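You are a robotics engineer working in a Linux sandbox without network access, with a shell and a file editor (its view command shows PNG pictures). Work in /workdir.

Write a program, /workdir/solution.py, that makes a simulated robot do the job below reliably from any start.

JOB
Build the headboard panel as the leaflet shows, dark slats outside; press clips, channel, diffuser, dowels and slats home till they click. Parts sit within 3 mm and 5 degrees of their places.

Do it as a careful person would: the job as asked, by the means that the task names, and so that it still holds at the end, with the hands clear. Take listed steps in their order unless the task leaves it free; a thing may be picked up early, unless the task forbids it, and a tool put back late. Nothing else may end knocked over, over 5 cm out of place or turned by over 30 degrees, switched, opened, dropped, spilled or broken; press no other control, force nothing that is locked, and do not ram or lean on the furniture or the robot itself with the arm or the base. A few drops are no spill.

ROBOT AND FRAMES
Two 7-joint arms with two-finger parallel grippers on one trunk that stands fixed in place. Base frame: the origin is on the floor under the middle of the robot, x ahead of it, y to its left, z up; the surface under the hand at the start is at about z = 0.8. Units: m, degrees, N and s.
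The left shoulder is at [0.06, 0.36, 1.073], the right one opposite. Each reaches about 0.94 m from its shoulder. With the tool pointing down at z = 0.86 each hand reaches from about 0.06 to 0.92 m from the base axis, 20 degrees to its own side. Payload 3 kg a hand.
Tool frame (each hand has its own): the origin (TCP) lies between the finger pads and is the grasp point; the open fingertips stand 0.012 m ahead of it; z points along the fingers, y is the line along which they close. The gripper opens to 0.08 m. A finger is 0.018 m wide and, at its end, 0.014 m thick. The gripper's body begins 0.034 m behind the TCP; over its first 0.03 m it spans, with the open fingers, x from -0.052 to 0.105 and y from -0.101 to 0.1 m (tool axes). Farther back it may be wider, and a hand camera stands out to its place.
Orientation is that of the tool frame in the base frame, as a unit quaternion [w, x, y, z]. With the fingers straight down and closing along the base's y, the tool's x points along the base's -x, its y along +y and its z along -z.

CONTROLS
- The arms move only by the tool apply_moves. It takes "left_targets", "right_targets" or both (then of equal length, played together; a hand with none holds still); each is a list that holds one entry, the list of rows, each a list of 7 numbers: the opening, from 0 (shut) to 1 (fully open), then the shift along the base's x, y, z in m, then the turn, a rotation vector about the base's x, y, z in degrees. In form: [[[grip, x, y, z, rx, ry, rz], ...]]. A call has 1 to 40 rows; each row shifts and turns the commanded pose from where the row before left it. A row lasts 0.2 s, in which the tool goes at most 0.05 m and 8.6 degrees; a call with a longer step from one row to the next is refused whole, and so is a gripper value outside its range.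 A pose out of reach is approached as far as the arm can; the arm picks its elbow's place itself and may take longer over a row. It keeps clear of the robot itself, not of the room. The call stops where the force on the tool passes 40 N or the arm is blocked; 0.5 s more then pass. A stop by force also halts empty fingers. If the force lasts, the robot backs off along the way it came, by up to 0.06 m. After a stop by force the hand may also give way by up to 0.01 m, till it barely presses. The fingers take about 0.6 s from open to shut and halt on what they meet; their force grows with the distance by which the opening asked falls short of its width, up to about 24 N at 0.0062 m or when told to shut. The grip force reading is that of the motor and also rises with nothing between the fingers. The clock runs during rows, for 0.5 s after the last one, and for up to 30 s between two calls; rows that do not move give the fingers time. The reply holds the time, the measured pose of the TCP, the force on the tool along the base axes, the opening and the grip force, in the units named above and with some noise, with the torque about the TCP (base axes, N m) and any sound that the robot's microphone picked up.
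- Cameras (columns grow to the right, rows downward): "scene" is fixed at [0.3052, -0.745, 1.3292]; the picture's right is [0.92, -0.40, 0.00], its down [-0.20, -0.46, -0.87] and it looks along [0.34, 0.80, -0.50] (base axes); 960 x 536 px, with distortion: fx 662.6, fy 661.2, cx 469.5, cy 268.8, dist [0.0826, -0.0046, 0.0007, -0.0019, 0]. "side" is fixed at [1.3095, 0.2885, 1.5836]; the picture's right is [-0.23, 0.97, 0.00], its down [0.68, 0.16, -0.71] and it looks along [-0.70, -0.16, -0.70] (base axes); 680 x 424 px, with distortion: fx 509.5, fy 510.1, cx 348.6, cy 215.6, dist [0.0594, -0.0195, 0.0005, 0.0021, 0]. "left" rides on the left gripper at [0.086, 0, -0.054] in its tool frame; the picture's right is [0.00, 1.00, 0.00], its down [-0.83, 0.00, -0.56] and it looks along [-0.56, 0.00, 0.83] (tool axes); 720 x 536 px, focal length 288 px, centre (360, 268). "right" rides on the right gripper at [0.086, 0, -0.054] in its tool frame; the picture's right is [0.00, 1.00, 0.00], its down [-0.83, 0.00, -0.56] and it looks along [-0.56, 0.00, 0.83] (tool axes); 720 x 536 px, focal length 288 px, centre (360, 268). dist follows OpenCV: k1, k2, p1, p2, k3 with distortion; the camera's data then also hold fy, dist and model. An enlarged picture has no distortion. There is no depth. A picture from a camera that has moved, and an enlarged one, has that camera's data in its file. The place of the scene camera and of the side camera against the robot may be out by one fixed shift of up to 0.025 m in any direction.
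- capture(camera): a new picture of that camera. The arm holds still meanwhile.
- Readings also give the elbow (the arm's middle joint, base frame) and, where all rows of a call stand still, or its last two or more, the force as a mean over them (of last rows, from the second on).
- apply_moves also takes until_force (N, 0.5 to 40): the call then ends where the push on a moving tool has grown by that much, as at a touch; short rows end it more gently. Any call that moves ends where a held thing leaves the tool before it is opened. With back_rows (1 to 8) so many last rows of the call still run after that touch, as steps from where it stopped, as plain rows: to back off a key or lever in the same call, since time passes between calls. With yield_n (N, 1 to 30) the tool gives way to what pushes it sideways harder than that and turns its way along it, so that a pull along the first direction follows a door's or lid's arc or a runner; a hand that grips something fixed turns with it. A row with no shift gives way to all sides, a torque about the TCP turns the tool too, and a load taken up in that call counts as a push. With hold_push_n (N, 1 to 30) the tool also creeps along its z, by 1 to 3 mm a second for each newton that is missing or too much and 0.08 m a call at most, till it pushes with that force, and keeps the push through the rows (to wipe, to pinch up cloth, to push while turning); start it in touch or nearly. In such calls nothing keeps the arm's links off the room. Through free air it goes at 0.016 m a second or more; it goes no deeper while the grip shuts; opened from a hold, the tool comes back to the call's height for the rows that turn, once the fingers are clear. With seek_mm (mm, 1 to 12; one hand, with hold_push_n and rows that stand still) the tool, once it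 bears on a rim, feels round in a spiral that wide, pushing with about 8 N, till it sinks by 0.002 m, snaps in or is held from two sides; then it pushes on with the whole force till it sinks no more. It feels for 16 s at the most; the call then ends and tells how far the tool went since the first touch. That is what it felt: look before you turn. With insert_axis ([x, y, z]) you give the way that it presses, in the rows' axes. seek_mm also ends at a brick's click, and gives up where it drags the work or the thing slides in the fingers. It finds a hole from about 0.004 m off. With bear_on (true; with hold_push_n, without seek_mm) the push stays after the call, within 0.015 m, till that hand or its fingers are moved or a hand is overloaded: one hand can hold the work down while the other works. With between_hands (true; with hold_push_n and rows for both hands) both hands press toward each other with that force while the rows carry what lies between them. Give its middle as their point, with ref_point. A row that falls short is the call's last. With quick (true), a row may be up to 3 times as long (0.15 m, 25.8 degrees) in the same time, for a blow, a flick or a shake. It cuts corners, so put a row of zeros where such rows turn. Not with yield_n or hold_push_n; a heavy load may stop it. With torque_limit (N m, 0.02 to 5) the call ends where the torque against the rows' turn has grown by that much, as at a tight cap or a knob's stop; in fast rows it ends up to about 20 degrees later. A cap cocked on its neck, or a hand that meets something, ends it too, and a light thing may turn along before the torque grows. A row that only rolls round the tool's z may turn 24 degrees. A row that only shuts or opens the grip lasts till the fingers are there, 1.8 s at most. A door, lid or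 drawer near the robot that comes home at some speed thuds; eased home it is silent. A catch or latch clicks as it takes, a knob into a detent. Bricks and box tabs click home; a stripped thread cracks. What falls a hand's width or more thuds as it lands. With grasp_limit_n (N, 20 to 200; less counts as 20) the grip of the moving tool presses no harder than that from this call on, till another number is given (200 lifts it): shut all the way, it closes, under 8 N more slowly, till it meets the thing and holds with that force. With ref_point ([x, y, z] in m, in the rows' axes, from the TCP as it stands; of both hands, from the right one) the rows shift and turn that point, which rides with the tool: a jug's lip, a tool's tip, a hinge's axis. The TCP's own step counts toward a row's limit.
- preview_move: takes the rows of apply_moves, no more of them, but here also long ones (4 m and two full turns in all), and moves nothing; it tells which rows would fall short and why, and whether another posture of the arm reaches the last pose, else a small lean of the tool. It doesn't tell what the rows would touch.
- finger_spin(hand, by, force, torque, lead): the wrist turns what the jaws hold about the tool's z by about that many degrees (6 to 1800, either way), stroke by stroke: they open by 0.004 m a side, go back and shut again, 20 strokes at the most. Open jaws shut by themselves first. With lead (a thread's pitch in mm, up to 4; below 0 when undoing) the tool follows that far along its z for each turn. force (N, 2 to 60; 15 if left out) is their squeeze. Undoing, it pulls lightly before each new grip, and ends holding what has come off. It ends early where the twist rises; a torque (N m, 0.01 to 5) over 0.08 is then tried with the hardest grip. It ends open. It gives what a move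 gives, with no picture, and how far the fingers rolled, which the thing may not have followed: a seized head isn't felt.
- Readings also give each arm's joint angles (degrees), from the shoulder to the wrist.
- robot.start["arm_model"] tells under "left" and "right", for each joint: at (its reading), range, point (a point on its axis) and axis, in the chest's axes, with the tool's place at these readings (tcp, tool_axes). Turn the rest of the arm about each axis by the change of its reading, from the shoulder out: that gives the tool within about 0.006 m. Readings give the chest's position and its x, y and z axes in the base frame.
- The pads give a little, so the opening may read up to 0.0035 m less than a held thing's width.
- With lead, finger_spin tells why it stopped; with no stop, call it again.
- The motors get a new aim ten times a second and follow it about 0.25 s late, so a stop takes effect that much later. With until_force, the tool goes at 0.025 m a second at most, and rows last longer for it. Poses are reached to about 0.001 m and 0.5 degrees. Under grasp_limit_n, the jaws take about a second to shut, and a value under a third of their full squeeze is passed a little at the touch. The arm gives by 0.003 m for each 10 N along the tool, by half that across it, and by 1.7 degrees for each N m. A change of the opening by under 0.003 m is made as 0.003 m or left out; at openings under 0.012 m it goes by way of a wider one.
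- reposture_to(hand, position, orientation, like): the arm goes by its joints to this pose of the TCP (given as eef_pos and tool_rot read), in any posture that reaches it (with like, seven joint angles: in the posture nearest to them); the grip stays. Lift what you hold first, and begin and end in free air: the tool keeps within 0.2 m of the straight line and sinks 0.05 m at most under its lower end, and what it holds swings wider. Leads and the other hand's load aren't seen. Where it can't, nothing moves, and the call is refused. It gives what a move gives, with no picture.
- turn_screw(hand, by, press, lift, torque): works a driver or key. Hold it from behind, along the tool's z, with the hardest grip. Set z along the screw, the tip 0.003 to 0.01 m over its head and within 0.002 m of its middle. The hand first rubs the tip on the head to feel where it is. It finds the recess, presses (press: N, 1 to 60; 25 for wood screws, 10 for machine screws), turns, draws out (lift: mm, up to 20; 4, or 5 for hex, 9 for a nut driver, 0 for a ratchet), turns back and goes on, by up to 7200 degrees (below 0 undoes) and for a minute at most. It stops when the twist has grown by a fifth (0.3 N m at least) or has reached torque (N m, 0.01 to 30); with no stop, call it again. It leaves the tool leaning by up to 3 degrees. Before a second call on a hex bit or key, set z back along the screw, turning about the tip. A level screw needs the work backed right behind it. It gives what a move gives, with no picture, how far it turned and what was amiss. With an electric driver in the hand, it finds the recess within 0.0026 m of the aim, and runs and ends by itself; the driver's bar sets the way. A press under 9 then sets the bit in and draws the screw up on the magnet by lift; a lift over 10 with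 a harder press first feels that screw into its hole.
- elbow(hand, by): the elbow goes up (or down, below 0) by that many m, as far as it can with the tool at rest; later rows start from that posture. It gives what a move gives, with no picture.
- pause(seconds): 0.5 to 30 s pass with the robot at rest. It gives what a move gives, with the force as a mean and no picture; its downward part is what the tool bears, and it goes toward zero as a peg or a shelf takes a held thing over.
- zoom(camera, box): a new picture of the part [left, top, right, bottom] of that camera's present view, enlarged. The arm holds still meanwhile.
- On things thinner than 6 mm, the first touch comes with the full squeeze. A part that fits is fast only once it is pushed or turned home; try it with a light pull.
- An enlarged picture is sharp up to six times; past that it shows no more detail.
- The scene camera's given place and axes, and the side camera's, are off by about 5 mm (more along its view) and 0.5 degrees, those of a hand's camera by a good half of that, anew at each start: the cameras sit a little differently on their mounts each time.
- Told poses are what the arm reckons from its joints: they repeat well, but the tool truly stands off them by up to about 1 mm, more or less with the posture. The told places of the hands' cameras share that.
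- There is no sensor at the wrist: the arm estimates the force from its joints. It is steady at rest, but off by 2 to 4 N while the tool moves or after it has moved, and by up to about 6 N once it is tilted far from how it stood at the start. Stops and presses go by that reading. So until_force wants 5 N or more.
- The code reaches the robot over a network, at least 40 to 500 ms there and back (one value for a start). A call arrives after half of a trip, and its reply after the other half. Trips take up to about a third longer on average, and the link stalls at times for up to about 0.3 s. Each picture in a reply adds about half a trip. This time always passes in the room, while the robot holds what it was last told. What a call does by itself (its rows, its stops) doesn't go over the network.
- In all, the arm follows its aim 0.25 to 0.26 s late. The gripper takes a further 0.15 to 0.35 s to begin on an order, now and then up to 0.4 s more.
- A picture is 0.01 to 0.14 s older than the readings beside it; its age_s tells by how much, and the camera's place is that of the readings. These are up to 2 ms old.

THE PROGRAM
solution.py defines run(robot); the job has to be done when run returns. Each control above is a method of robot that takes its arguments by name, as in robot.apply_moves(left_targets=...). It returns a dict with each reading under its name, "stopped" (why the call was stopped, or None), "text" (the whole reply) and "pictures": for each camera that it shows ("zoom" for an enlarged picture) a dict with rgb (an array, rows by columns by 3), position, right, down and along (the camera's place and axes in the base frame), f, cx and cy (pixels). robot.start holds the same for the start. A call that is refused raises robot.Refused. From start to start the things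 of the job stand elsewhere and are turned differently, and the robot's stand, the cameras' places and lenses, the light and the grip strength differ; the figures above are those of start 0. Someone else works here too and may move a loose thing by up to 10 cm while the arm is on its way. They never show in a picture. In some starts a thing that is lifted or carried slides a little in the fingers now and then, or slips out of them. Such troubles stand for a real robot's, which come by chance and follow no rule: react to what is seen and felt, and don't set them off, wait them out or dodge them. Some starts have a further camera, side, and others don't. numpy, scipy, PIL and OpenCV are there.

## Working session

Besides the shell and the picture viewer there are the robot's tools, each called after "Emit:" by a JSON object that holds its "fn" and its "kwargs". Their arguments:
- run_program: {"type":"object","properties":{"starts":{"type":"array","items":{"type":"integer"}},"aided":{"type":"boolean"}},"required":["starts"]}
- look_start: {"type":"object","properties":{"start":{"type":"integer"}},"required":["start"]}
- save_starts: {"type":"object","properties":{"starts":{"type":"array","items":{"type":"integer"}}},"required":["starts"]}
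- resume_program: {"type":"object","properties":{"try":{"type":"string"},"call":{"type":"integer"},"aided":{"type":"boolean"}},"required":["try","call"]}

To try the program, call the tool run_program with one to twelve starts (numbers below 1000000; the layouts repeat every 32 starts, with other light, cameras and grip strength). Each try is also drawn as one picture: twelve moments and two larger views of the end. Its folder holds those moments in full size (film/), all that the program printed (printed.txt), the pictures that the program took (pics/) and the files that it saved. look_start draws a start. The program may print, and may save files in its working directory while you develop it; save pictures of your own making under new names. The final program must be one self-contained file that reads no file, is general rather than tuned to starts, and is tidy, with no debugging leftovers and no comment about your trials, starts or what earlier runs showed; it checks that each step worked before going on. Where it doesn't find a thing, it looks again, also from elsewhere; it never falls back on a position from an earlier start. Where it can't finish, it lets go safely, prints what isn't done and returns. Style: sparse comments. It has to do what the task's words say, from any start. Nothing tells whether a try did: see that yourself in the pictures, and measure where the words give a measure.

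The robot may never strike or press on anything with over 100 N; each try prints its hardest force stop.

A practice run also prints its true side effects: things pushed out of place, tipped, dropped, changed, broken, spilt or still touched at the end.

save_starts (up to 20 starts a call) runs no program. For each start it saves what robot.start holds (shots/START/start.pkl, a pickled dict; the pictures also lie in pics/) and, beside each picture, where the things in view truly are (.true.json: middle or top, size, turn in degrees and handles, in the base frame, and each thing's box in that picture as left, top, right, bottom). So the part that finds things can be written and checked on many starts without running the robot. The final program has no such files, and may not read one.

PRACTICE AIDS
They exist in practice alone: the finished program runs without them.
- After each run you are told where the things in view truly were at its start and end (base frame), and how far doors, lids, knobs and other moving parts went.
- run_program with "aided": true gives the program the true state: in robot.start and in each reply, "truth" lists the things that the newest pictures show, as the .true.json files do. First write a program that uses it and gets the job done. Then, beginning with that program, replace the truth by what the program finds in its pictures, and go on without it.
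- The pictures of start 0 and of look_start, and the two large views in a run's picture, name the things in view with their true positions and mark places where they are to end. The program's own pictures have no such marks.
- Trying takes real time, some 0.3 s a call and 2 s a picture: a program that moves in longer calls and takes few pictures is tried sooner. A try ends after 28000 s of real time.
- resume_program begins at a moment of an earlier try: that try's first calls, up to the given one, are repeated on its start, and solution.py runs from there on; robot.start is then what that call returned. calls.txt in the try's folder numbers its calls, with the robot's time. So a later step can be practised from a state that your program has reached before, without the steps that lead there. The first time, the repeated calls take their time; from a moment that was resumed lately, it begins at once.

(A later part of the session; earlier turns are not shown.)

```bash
        hand.grip = grip.opening / 0.08
        hand.go(self.over(hand, tool))
        if grip.margin < 3 * MM:
            entry = tool.moved(-tool.R[:, 2] * (0.02 if shape.size[0] > 0.1 else 0.014))
            if hand.feel(entry):
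                hand.settle(entry, 0.35)
        if hand.stopped or not hand.feel(tool) and not hand.is_at(tool, 2):
            raise Trouble("something is in the way of the fingers at the " + shape.name)
        hand.settle(tool, 0.7)
        hand.set_opening(0)
        log("picked", hand.name, shape.name, "width %.1f of %.1f" % (hand.width / MM, grip.width / MM), "off", (hand.pose.p - tool.p) / MM)  # DEV
        if not -4 * MM < hand.width - grip.width < 2.5 * MM:
            hand.set_opening(grip.opening)
            raise Trouble("the grip on the %s is not right" % shape.name)
        held = squared(shape, hand.pose.inv() @ thing.pose)
        self.loose.remove(thing)
        hand.load = Thing(shape, held)
        if not hand.feel(hand.aim.moved((-tool.R[:, 2] if stands(thing) else UP) * 0.016), 4 * MM, 12):
            hand.set_opening(grip.opening)
            raise Trouble("the %s does not come along" % shape.name)
        self.carry(hand, Pose(self.over(hand, hand.aim).p * UP + hand.aim.p * [1, 1, 0], hand.aim.R), step=0.025)
        self.letdowns.pop()

    def carry(self, hand, *goals, step=0.04):
        hand.go(*goals, step=step)
        if not hand.holds:
            raise Trouble("the %s has slipped out" % hand.load.shape.name)

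    def check_load(self, hand, view=None):
        """Measures how the part sits in the fingers."""
        load = hand.load
        view = view or hand.look(hand.pose @ load.pose @ load.shape.corners, 0.012)
        before = load.pose  # DEV
        load.pose, load.worth = refine_held(load.shape, load.pose, view)
        log("held", hand.name, load.shape.name, before.p / MM, "->", load.pose.p / MM, "turn", rotvec(load.pose.R @ before.R.T), "worth %.2f" % load.worth)  # DEV
        if load.worth < 0.5:
            raise Trouble("the %s is not seen well in the hand" % load.shape.name)

    def resting_place(self, hand, homes):
        """A tool pose that sets the load on a free, flat spot from where it can be fitted."""
        shape, held = hand.load.shape, hand.load.pose
        tilt = np.clip(levelling_tilt(shape, held), -20, 33)
        obstacles = self.obstacles(hand)
        hull = lattice(*(np.linspace(-s / 2, s / 2, int(s / 0.005) + 2) for s in shape.size))
        spots = []
        for x, y, yaw in lattice(steps(0.12, 0.015), steps(0.42, 0.015), (0, 90, -90, 180)):
            R = hand.board.R @ downward(UP, yaw, tilt).R
            extent = abs(hand.board.R.T @ R @ held.R) @ shape.size / 2
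            edge = vec(abs(x), abs(y)) + extent[:2]
            on_board = (edge < vec(0.118, 0.126) - (0.015 if shape.size[0] < 0.1 else -0.002)).all()
            if on_board and homes or (edge < (0.135, 0.41)).all() and abs(y) - extent[1] > 0.15:
                part = Pose(hand.board @ vec(x, y, extent[2] + (0 if on_board else MAT)), R @ held.R)
                tool = part @ held.inv()
                if hand.reaches(tool):
                    spots.append((np.linalg.norm(tool.p - hand.pose.p) + abs(yaw) / 3000, part, tool))
        fallback = None
        for _, part, tool in sorted(spots, key=lambda spot: spot[0]):
            lying = Thing(shape, part if shape is not CLIP else Pose(part.p, rz(tool.yaw)))
            takers = [h for h in self.hands if h.stretch(Pose(lying.pose.p + 0.01 * UP, DOWN)) < 0.685
                      and (not homes or self.reachable_homes(h, lying, nominal_hold(lying), homes))]
            if fallback and not takers or np.linalg.norm((hand.board @ RINGS - part.p)[:, :2], axis=1).min() < 0.02:
                continue
            points = np.r_[part @ hull + 3 * MM * UP, (tool @ fingers(hand.width + 0.012)).reshape(-1, 3)]
            if leeway(points, obstacles) > 3 * MM and room(tool @ GRIPPER_BODY, obstacles) > 3 * MM:
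                fallback = fallback or (tool, lying)
                if any(plan[4] for h in takers for plan in self.options(h, lying, homes)) or not homes:
                    return tool, lying
        if fallback is None:
            raise Trouble("there is no room to put the %s down" % shape.name)
        return fallback

    def set_down(self, hand, homes):
        tool, thing = self.resting_place(hand, homes)
        log("set down", hand.name, thing.shape.name, show(self.board.inv() @ thing.pose), "tilt %.0f" % tilt_of(tool))  # DEV
        self.carry(hand, self.over(hand, hand.aim), tool.moved(UP * (self.over(hand, tool).p[2] - tool.p[2])))
        hand.feel(tool.moved(UP * 6 * MM), 4 * MM)
        hand.feel(tool.moved(-UP * 1.5 * MM), 1.5 * MM, 5)
        self.let_go(hand, 0.012)
        self.loose.append(thing)

    def let_go(self, hand, extra):
        hand.set_opening(hand.width + extra)
        hand.load = None
        hand.go(self.over(hand, hand.aim), step=0.02)

    def hand_over(self, giver):
        """Passes a dowel that lies across one hand's fingers on, so that it points along the other's."""
        taker, side = self.partner(giver), giver.side
        meeting = vec(self.board.p[0], self.board.p[1] / 2, self.board.p[2] + 0.085)
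        offer = downward(meeting, -90 * side, -45)
        offer = offer.moved(-offer.R @ giver.load.pose.p)
        approach = offer.moved(vec(0, side * 0.03, 0.04))
        self.carry(giver, downward(approach.p))
        giver.repose(approach, leaning=True)
        self.carry(giver, offer)
        self.check_load(giver)
        if not can_pass(giver.load.pose):
            giver.repose(downward(approach.p))
            return False
        dowel = taker.board @ giver.board.inv() @ giver.pose @ giver.load.pose
        R = downward(meeting, 90 * side, -45).R
        back = Pose(dowel.p - R[:, 2] * 0.095, R)
        taker.grip = 0.3
        taker.go(downward(back.p - [0, side * 0.05, 0]))
        taker.repose(back, leaning=True)
        taker.go(Pose(dowel.p - R[:, 2] * 0.038, R), step=0.02)
        view = taker.look(dowel @ DOWEL.corners, 0.015)
        seen, quality = fit_pose(DOWEL, dowel, [view], (2, 1, 0.5), (1, 1, 1, 0.01, 1, 1), [Thing(FINGERTIPS, giver.pose @ Pose(UP * MM))])
        log("offer", (seen.p - dowel.p) @ R / MM, "q %.2f" % quality)  # DEV
        if quality < 0.5:
            raise Trouble("the dowel is not seen in the other hand")
        goal = Pose(seen.p - R[:, 2] * (TIP + max(3 * MM, 13.5 * MM + giver.load.pose.p[0])), R)
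        if not taker.feel(goal) and not taker.is_at(goal, 2):
            raise Trouble("the hands are in each other's way")
        taker.settle(goal, 0.4)
        taker.set_opening(0)
        if not taker.holds:
            raise Trouble("the dowel was not taken over")
        taker.load, giver.load = Thing(DOWEL, squared(DOWEL, taker.pose.inv() @ seen)), None
        giver.set_opening(0.024)
        giver.go(giver.aim.moved(-giver.aim.R[:, 2] * 0.06), step=0.03)
        self.park(giver)
        self.carry(taker, taker.aim.moved(UP * 0.03))
        taker.repose(downward(taker.aim.p))
        return True

    def track_board(self, hand, view):
        """Follows the board, which has some play in its jig."""
        others = self.built(hand.board)[len(FIXTURES):]
        if hand.load:
            others.append(Thing(hand.load.shape, view.tool @ hand.load.pose))
        guess = scan(RING_EDGES, [hand.board], MM * lattice(steps(3, 0.75), steps(3, 0.75), (0,)), [view], 0.4 * MM, others)[0]
        board, quality = fit_pose(RING_EDGES, guess, [view], (0.9, 0.6), (2, 2, 0.7, 0.1, 0.1, 0.5), others)
        log("board", hand.name, (board.p - hand.board.p) / MM, "yaw %.2f q %.2f" % (board.yaw, quality))  # DEV
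        if quality > 0.5:
            hand.board = Pose(board.p, rz(board.yaw))
        return quality > 0.5

    def beside(self, hand, tool, height):
        """A pose near this one from which the camera sees past the fingers and their load."""
        aside = tool.R[:, 1] * np.sign(tool.R[:, 1] @ (self.board.p - tool.p + 0.05 * (hand.shoulder - tool.p)))
        return hand.within_reach(tool.moved(0.04 * aside + UP * (self.board.p[2] + SAFE + height - tool.p[2])))

    def install(self, hand, homes):
        """Puts the load into one of the homes and returns that home, or None if it has to be gripped anew."""
        load, fitting = hand.load, FITTINGS[hand.load.shape]
        home = None
        for attempt in range(4):
            ways = self.ways(hand, [home] if home else homes)
            if not ways:
                return None
            home, part = ways[0]
            self.carry(hand, self.over(hand, hand.aim), self.beside(hand, hand.board @ part @ load.pose.inv(), 0.005 * attempt))
            view = hand.look()
            self.check_load(hand, view if load.shape.size[0] > 0.1 else None)
            if not self.track_board(hand, view) and attempt < 2 or not self.ways(hand, [home]):
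                continue
            goal = hand.board @ part @ load.pose.inv()
            if self.insert(hand, goal, fitting):
                return home
            if not hand.feel(Pose(hand.aim.p * [1, 1, 0] + UP * (goal.p[2] + (fitting.free + 6) * MM), hand.aim.R), force=9):
                self.let_go(hand, 0.006)
                return home
        return None

    def ways(self, hand, homes):
        load = hand.load
        ways = ways_home(hand, load.shape, load.pose, homes, self.built(hand.board))
        shared = [home for home, _ in ways_home(self.partner(hand), load.shape, load.pose, homes, [])]
        return sorted(ways, key=lambda way: way[0] in shared) if load.shape.rod else ways

    def insert(self, hand, goal, fitting):
        """Lowers the load into place, presses it home and lets go; tells whether it went in."""
        shape = hand.load.shape
        height = lambda: (hand.pose.p[2] - goal.p[2]) / MM
        inward = unit((hand.shoulder - goal.p) * [1, 1, 0]) * MM
        hover = goal.moved(UP * (fitting.free + 3) * MM + 0.2 * inward)
        self.carry(hand, Pose(hover.p * [1, 1, 0] + UP * hand.aim.p[2], hover.R))
        if hand.feel(hover):
            hand.settle(hover)
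        rel = lambda tag: log("  ", tag, (hand.pose.p - goal.p) / MM, "F", hand.force, "w %.1f" % (hand.width / MM), "snaps", hand.snaps, (hand.stopped or "")[:60])  # DEV
        rel("hover")  # DEV
        snaps = hand.snaps
        hand.feel(hand.aim.moved(-UP * (height() + 1.5) * MM), 2 * MM, 6)
        rel("touch")  # DEV
        if hand.holds and fitting.entered < height() < fitting.free + 3:
            tip = hand.pose.R @ hand.load.pose.p
            hand.push(7, TWIST if shape.rod else CIRCLE, ref_point=tip.tolist())
            rel("dither")  # DEV
        if hand.holds and fitting.entered < height() < fitting.free + 3:
            hand.push(10, seek_mm=3)
            rel("seek")  # DEV
        if not hand.holds:
            raise Trouble("the %s has slipped out" % shape.name)
        if height() > fitting.entered:
            return False
        last = 0
        for force in () if shape is BAR else (8,) if shape is RAIL else (14, 20, 26):
            if hand.snaps > snaps or height() < -2:
                break
            hand.push(force, np.r_[np.tile([*(inward * 0.06 * (force - last) / 3), 0, 0, 0], (3, 1)), np.zeros((4, 6))])
            last = force
            rel("push %d" % force)  # DEV
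        self.clicked = hand.snaps > snaps
        self.let_go(hand, 0.006)
        return True

    def offset(self, hand, shape, home):
        """Looks at a part in its home; returns how far it is off (mm, in the board's axes), or None."""
        place = hand.board @ home.p
        yaw = hand.yaw if abs(wrap(hand.yaw - home.yaw, 180)) < 20 or shape.size[0] < 0.1 else home.yaw
        hand.grip = max(hand.grip, 0.6)
        hand.go(self.over(hand, hand.aim), self.beside(hand, downward(place, yaw), 0.02))
        view = hand.look()
        self.placed.append(Thing(shape, home))
        self.track_board(hand, view)
        self.placed.pop()
        pose, worth = refine_placed(shape, hand.board @ home, view, self.built(hand.board))
        found = hand.board.inv() @ pose
        gaps = np.array([found @ end - home @ end for end in (vec(shape.size[0] / 2, 0, 0) * s for s in (-1, 1))]) / MM
        log("placed", shape.name, "gaps", gaps.ravel(), "worth %.2f" % worth, "clicked", self.clicked)  # DEV
        return abs(gaps).max(0) if worth > 0.45 else None

    def press(self, hand, shape, home, forces):
        """Presses on the part's top with shut fingertips."""
        top = (home @ shape.corners)[:, 2].max()
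        hand.set_opening(0)
        for x in FITTINGS[shape].presses:
            point = home @ vec(x * MM, 0, 0) * [1, 1, 0] + UP * (top + TIP)
            yaws = (0, 180) if shape is not RAIL else (-90 * hand.side, 90 * hand.side)
            tools = [tool for tool in (hand.board @ downward(point, yaw) for yaw in yaws) if hand.reaches(tool, 0.712)]
            if not tools:
                continue
            hand.go(self.over(hand, hand.aim), self.over(hand, tools[0]))
            hand.feel(tools[0].moved(-UP * 2 * MM), force=6)
            for force in forces:
                clicked = hand.push(force)
                log("   top", x, force, (hand.pose.p - tools[0].p) / MM, hand.force, clicked)  # DEV
                self.clicked |= clicked
                if clicked:
                    break
            hand.go(self.over(hand, hand.aim), step=0.02)

    def secure(self, hand, shape, home):
        """Makes sure that the part is home, pressing it again if need be."""
        for attempt in range(3):
            gaps = self.offset(hand, shape, home)
            if gaps is None or gaps[:2].max() > 2.8:
                break
            if gaps[2] < 2 and (self.clicked or shape in (RAIL, BAR) or attempt == 2):
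                self.placed.append(Thing(shape, home))
                self.wanted[shape] -= 1
                return
            self.press(hand, shape, home, (10,) if shape is RAIL else (20, 30))
        raise Trouble("the %s does not sit in its place" % shape.name)

    def advance(self, shape, homes):
        """Fits one part, or at least brings one to a better place."""
        things = [t for t in self.loose if t.shape is shape]
        for thing, home in product(things, homes):
            if is_over(self.board.inv() @ thing.pose, home, shape):
                hand = min(self.hands, key=lambda h: h.stretch(downward(thing.pose.p)))
                self.park(self.partner(hand))
                self.loose.remove(thing)
                self.clicked = False
                self.secure(hand, shape, home)
                return homes.remove(home)
        plan = self.choose(things, homes)
        if plan is None:
            raise Trouble("no %s is found that can be gripped" % shape.name)
        _, hand, thing, grip, _ = plan
        self.inspect(hand, thing, grip)
        plan = self.choose([thing], homes, [hand])
        if plan is None:
            return
        _, _, _, grip, direct = plan
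        log("plan", hand.name, shape.name, "direct" if direct else "move", "score %.1f margin %.1f opening %.1f" % (plan[0], grip.margin / MM, grip.opening / MM), show(self.board.inv() @ grip.tool @ Pose([0, 0, 0], DOWN)))  # DEV
        self.pick(hand, thing, grip)
        if direct and shape.rod and not stands(thing):
            direct = self.hand_over(hand)
            hand = self.partner(hand) if direct else hand
        home = self.install(hand, homes) if direct else None
        if home is None:
            return self.set_down(hand, homes)
        self.secure(hand, shape, home)
        homes.remove(home)

    def recover(self, homes):
        """Empties both hands and draws them back."""
        for hand in sorted(self.hands, key=lambda h: h.holds):
            for _ in range(3):
                try:
                    hand.wait()
                    hand.aim = hand.pose
                    if hand.pose.R[2, 2] > -0.75:
                        hand.go(hand.aim.moved(-hand.aim.R[:, 2] * 0.05), step=0.02)
                        hand.repose(downward(hand.aim.p + [0, hand.side * 0.05, 0]))
                    if hand.holds and hand.load:
                        self.set_down(hand, homes)
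                    hand.load = None
                    hand.go(self.over(hand, hand.aim), step=0.015)
                    self.park(hand)
                    break
                except (Trouble, self.robot.Refused) as trouble:
                    log("recover:", trouble)  # DEV
                    continue

    def complete(self, shape, homes):
        setbacks = 0
        for _ in range(8 + 5 * len(homes)):
            try:
                self.advance(shape, homes)
            except (Trouble, self.robot.Refused) as trouble:
                log("TROUBLE", trouble)  # DEV
                setbacks += 1
                self.recover(homes)
                if setbacks > 6 + len(homes):
                    raise Trouble(str(trouble))
                self.survey(wide=setbacks > 1 and not any(t.shape is shape for t in self.loose))
            if not homes:
                return
        raise Trouble("the %s cannot be brought home" % shape.name)


def nominal_hold(thing):
    if stands(thing):
        return DOWEL_ALONG
    if thing.shape.rod:
        return Pose(vec(-12 * MM, 0, TIP - 3.5 * MM))
    fitting = FITTINGS[thing.shape]
    return Pose(vec(-fitting.offset * MM, 0, thing.shape.size[2] / 2 + TIP - fitting.bites[0] * MM), DOWN)


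def can_pass(held):
    return -17 * MM < held.p[0] < -8.5 * MM and 3 * MM < held.p[2] < 12 * MM and abs(held.R[2, 0]) < 0.12


def is_over(pose, home, shape):
    """Whether the part has entered this home."""
    gap = (pose.p - home.p) / MM
    return (np.linalg.norm(gap[:2]) < 2.5 and gap[2] < FITTINGS[shape].entered and abs(pose.R[:, 0] @ home.R[:, 0]) > 0.995
            and (shape.rod or pose.R[2, 2] > 0.9))


FINGERTIPS = Shape("fingertips", (18, 38, 23))
TWIST = np.outer((8, 8, -8, -8, -8, -8, 8, 8, 0), (0, 0, 0, 0, 0, 1))
CIRCLE = np.pad(np.diff(np.r_[[[0, 0, 0]], circle(8)[0], [[1, 0, 0], [0, 0, 0]]], axis=0) * 0.9 * MM, ((0, 0), (0, 3)))


def run(robot):
    robot = Spy(robot)  # DEV
    job = Job(robot)
    try:
        if not restore(job):  # DEV
          job.prepare()  # DEV2
        for shape, homes in STEPS:
            homes = [h for h in homes if not any(np.allclose(t.pose.p, h.p) for t in job.placed)]  # DEV
            if homes:  # DEV
              job.complete(shape, list(homes))  # DEV2
        for hand in job.hands:
            job.park(hand)
        print("The panel is assembled.")
    except (Trouble, robot.Refused) as trouble:
        job.recover([])
        missing = ", ".join("%d x %s" % (job.wanted[shape], shape.name) for shape, _ in STEPS if job.wanted[shape])
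        print("Stopped, because %s. Not fitted: %s." % (trouble, missing))
E
python3 - <<'E'
s=open('/workdir/src/e_find.py').read()
s=s.replace('''def find_loose(''','''def refine_close(shape, pose, views, others):
    """The pose fitted to close pictures, and how well they bear it out."""
    slack = {DOWEL: (5, 5, 5, 0.01, 15, 10), CLIP: (3, 3, 3, 8, 8, 8)}.get(shape, (5, 5, 5, 8, 4, 3))
    rolls = (0,) if shape.rod else steps(8, 8)
    tries = [pose @ Pose([0, 0, 0], rx(roll) @ rz(yaw)) for roll in rolls for yaw in steps(1, 1) * (1 if shape.size[0] > 0.1 else 8)]
    tries = [pose] + scan(shape, tries, MM * lattice(steps(8, 1.3), steps(6, 1.3), steps(6, 1.3)) @ pose.R.T, views, MM, others, 2)
    best = None
    for _ in range(1 + (shape is CLIP)):
        fits = [fit_pose(shape, p, views, (2.5, 1.2, 0.6), slack, others)[0] for p in tries]
        best = max([(p, merit(shape, p, views, others, 0.4 * MM)) for p in fits] + ([best] if best else []), key=lambda pair: pair[1])
        if shape is not CLIP or best[1] > 0.75:
            break
        tries = scan(CLIP, clip_poses(pose.p), MM * lattice(steps(9, 1.5), steps(9, 1.5), steps(4, 2)), views, 1.2 * MM, count=8)
    return best


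def refine_held(shape, held, view):
    """The part's pose between the pads, where it may have slid or pivoted, and how well the picture bears it out."""
    long = shape.size[0] > 0.1
    shifts = MM * lattice(steps(45 if long else 9, 1), (0,), steps(8, 1)) @ view.tool.R.T
    pivots = [view.tool @ Pose([0, 0, 0], ry(angle)) @ held for angle in (steps(12, 1.5) if long else steps(24, 6))]
    slack = (3, 0.5, 3, 0.01, 4, 0.5) if shape.rod else (3, 0.5, 2, 0.7, 3, 0.5)
    tries = [view.tool @ held] + scan(shape, pivots, shifts, [view], 0.7 * MM, count=2)
    fits = [fit_pose(shape, p, [view], (1.5, 0.8, 0.5), slack)[0] for p in tries]
    merits = [merit(shape, p, [view], (), 0.35 * MM) for p in fits]
    best = np.argmax(merits + vec(0.03, 0, 0))
    return view.tool.inv() @ fits[best], merits[best]


def refine_placed(shape, home, view, others):
    """The pose of a part that should be in its home, and how well the picture bears it out."""
    shifts = MM * lattice(steps(6 if shape is BAR else 1, 1), (0,), np.arange(0, 10))
    slack = (4, 0.5, 0.5, 0.01, 2, 2) if shape.rod else (2 if shape.size[0] > 0.1 else 0.5, 0.5, 4, 1, 2, 0.5)
    tries = [home] + scan(shape, [home], shifts, [view], 0.5 * MM, others)
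    fits = [fit_pose(shape, p, [view], (1.5, 0.8), slack, others)[0] for p in tries]
    merits = [merit(shape, p, [view], others, 0.4 * MM) for p in fits]
    best = np.argmax(merits + vec(0.03, 0))
    return fits[best], merits[best]


def find_loose(''')
open('/workdir/src/e_find.py','w').write(s)
s=open('/workdir/src/c_hand.py').read()
s=s.replace("self.grip, self.snaps, self.neutral = 1.0, 0, np.zeros(3)","self.grip, self.snaps, self.neutral = 1.0, 0, np.zeros(3)\n        self.board = self.load = None")
open('/workdir/src/c_hand.py','w').write(s)
E
cat > spy.py <<'E'


import pickle, os, time, traceback, glob
np.set_printoptions(suppress=True, precision=1, linewidth=200)
LOG = None
CALLS = [0]
META = []
def log(*a):
    global LOG
    if LOG is None: LOG = open('log.txt', 'w', buffering=1)
    print('%4d' % CALLS[0], *a, file=LOG)
def show(p): return '%s yaw %.1f rv %s' % (np.round(p.p * 1e3, 1), p.yaw, np.round(rotvec(rz(-p.yaw) @ p.R)[:2], 1))
def seen(h, v):
    with open('views.pkl', 'ab') as f:
        pickle.dump(dict(call=CALLS[0], hand=h.name, f=v.f, cx=v.centre[0] + .5, cy=v.centre[1] + .5, tp=v.tool.p, tR=v.tool.R, op=v.opening, mp=h.mount.p, mR=h.mount.R, neutral=h.neutral,
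                         board=None if h.board is None else (h.board.p, h.board.R), load=None if h.load is None else (h.load.shape.name, h.load.pose.p, h.load.pose.R)), f)
class Spy:
    def __init__(s, robot):
        s.r = robot; s.Refused = robot.Refused; s.start = robot.start; s.f = open('trace.txt', 'w', buffering=1)
        if 'arm_model' not in s.start: s.start['arm_model'] = pickle.load(open('/workdir/shots/2/start.pkl', 'rb'))['arm_model']
    def __getattr__(s, n):
        def call(**k):
            try: r = getattr(s.r, n)(**k)
            except s.Refused as e:
                print(CALLS[0], n, 'REFUSED', e, file=s.f); raise
            CALLS[0] += 1
            if n not in ('capture', 'zoom'):
                h = k.get('hand') or ('left' if 'left_targets' in k else 'right')
                who = '/'.join(f.name for f in traceback.extract_stack()[-5:-1])
                extra = [l for l in r['text'].split('\n') if not l.startswith(('left', 'right', 'chest', 'clock', 'stops so'))]
                print(CALLS[0], 't%.0f cpu%.0f' % (r['clock'], time.process_time()), who, h[0], np.array(r[h + '_eef_pos']) * 1e3, 'F', np.array(r[h + '_wrist_force']), 'w%.1f' % (r[h + '_gripper_width'] * 1e3),
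                      np.round(r[h + '_joint angles']).astype(int).tolist(), {a: b for a, b in k.items() if a in ('until_force', 'hold_push_n', 'seek_mm')} or '', extra or '', file=s.f)
            return r
        return call
NAMES = {s.name: s for s in (RACK, RAIL, PALE, DARK, BAR, DIFFUSER, CHANNEL, DOWEL, CLIP)}
def _t(ts): return [(t.shape.name, t.pose.p, t.pose.R, t.worth) for t in ts]
_advance = Job.advance
def advance(job, shape, homes):
    pickle.dump(dict(call=CALLS[0], loose=_t(job.loose), placed=_t(job.placed), wanted={s.name: n for s, n in job.wanted.items()}, board=(job.board.p, job.board.R),
                     hands=[(h.mount.p, h.mount.R, h.board.p, h.board.R, h.neutral, h.grip, h.aim.p, h.aim.R) for h in job.hands]), open('state_%04d.pkl' % CALLS[0], 'wb'))
    log('--- advance', shape.name, len(homes), 'cpu %.0f' % time.process_time())
    return _advance(job, shape, homes)
Job.advance = advance
def load_state(job, f):
    S = pickle.load(open(f, 'rb')); T = lambda l: [Thing(NAMES[n], Pose(p, R), w) for n, p, R, w in l]
    job.loose, job.placed, job.wanted, job.board = T(S['loose']), T(S['placed']), {NAMES[n]: c for n, c in S['wanted'].items()}, Pose(*S['board'])
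    for h, c in zip(job.hands, S['hands']):
        h.mount, h.board, h.neutral, h.grip, h.aim = Pose(*c[:2]), Pose(*c[2:4]), c[4], c[5], Pose(*c[6:])
    return S
def restore(job):
    if job.robot.start['clock'] < .5: return False
    CALLS[0] = load_state(job, open('/workdir/resume.txt').read().strip())['call']
    return True
E
cat > build.sh <<'E'
#!/bin/bash
# build.sh: dev build (with spy.py); build.sh final: strips the DEV lines
cd /workdir
if [ "$1" = final ]; then cat src/[a-y]_*.py | sed -E 's/^( +)  ([^ ].*)  # DEV2$/\1\2/' | grep -v '# DEV$' > solution.py
else cat src/[a-y]_*.py spy.py "$@" > solution.py; fi
python3 -m py_compile solution.py
E
./build.sh && python3 - <<'E'
s=open('/workdir/dev.py').read()
s=s.replace("exec(compile(src,","src+=open('/workdir/spy.py').read()\nexec(compile(src,")
s=s.replace("from montage import","log=print\nfrom montage import")
open('/workdir/dev.py','w').write(s)
E
sed -i 's/fixtures(I)/fixtures()/' tf.py; (python3 tf.py 32 33 34 35 36 37 38 39 >/tmp/a & python3 tf.py 40 41 42 43 44 45 46 47 > /tmp/b; wait; cat /tmp/a /tmp/b | grep -o "^[0-9]*\|ERR [a-z]* [0-9]*\|[a-z]* [0-9.]*(N.)" | tr '\n' ' ')
```

```text
32 ERR dowel 12 33 ERR diffuser 6 34 dowe 0.71(N7) ERR dowel 100 35 ERR clip 13 36 ERR diffuser 6 ERR dowel 8 37 dowe 0.76(N7) ERR clip 7 ERR dowel 241 38 ERR dowel 4 39 ERR dowel 191 40 41 ERR diffuser 6 42 ERR diffuser 4 43 44 45 46 ERR diffuser 4 47 
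```

```bash
cd /workdir && ls && wc -l src/*.py spy.py && cat build.sh
```

```text
__pycache__
build.sh
cal1.py
cal2.py
cal3.py
cal4.py
cal5.py
calib_0.pkl
calib_2.pkl
dev.py
dims.py
dims2.py
ex1.py
ex2.py
ex3.py
ex4.py
ex5.py
ex6.py
ex_head.py
ex_util.py
kin.py
lg.sh
lib.py
m.png
m2.png
montage.py
pics
runs
shots
solution.py
spy.py
src
start0
sv.py
t.py
t2.py
tf.py
v1.py
v2.py
  170 src/a_core.py
  218 src/b_fit.py
  169 src/c_hand.py
  117 src/d_board.py
  215 src/e_find.py
   26 src/f_job.py
  181 src/g_plan.py
  494 src/h_job.py
   53 spy.py
 1643 total
#!/bin/bash
# build.sh: dev build (with spy.py); build.sh final: strips the DEV lines
cd /workdir
if [ "$1" = final ]; then cat src/[a-y]_*.py | sed -E 's/^( +)  ([^ ].*)  # DEV2$/\1\2/' | grep -v '# DEV$' > solution.py
else cat src/[a-y]_*.py spy.py "$@" > solution.py; fi
python3 -m py_compile solution.py
```

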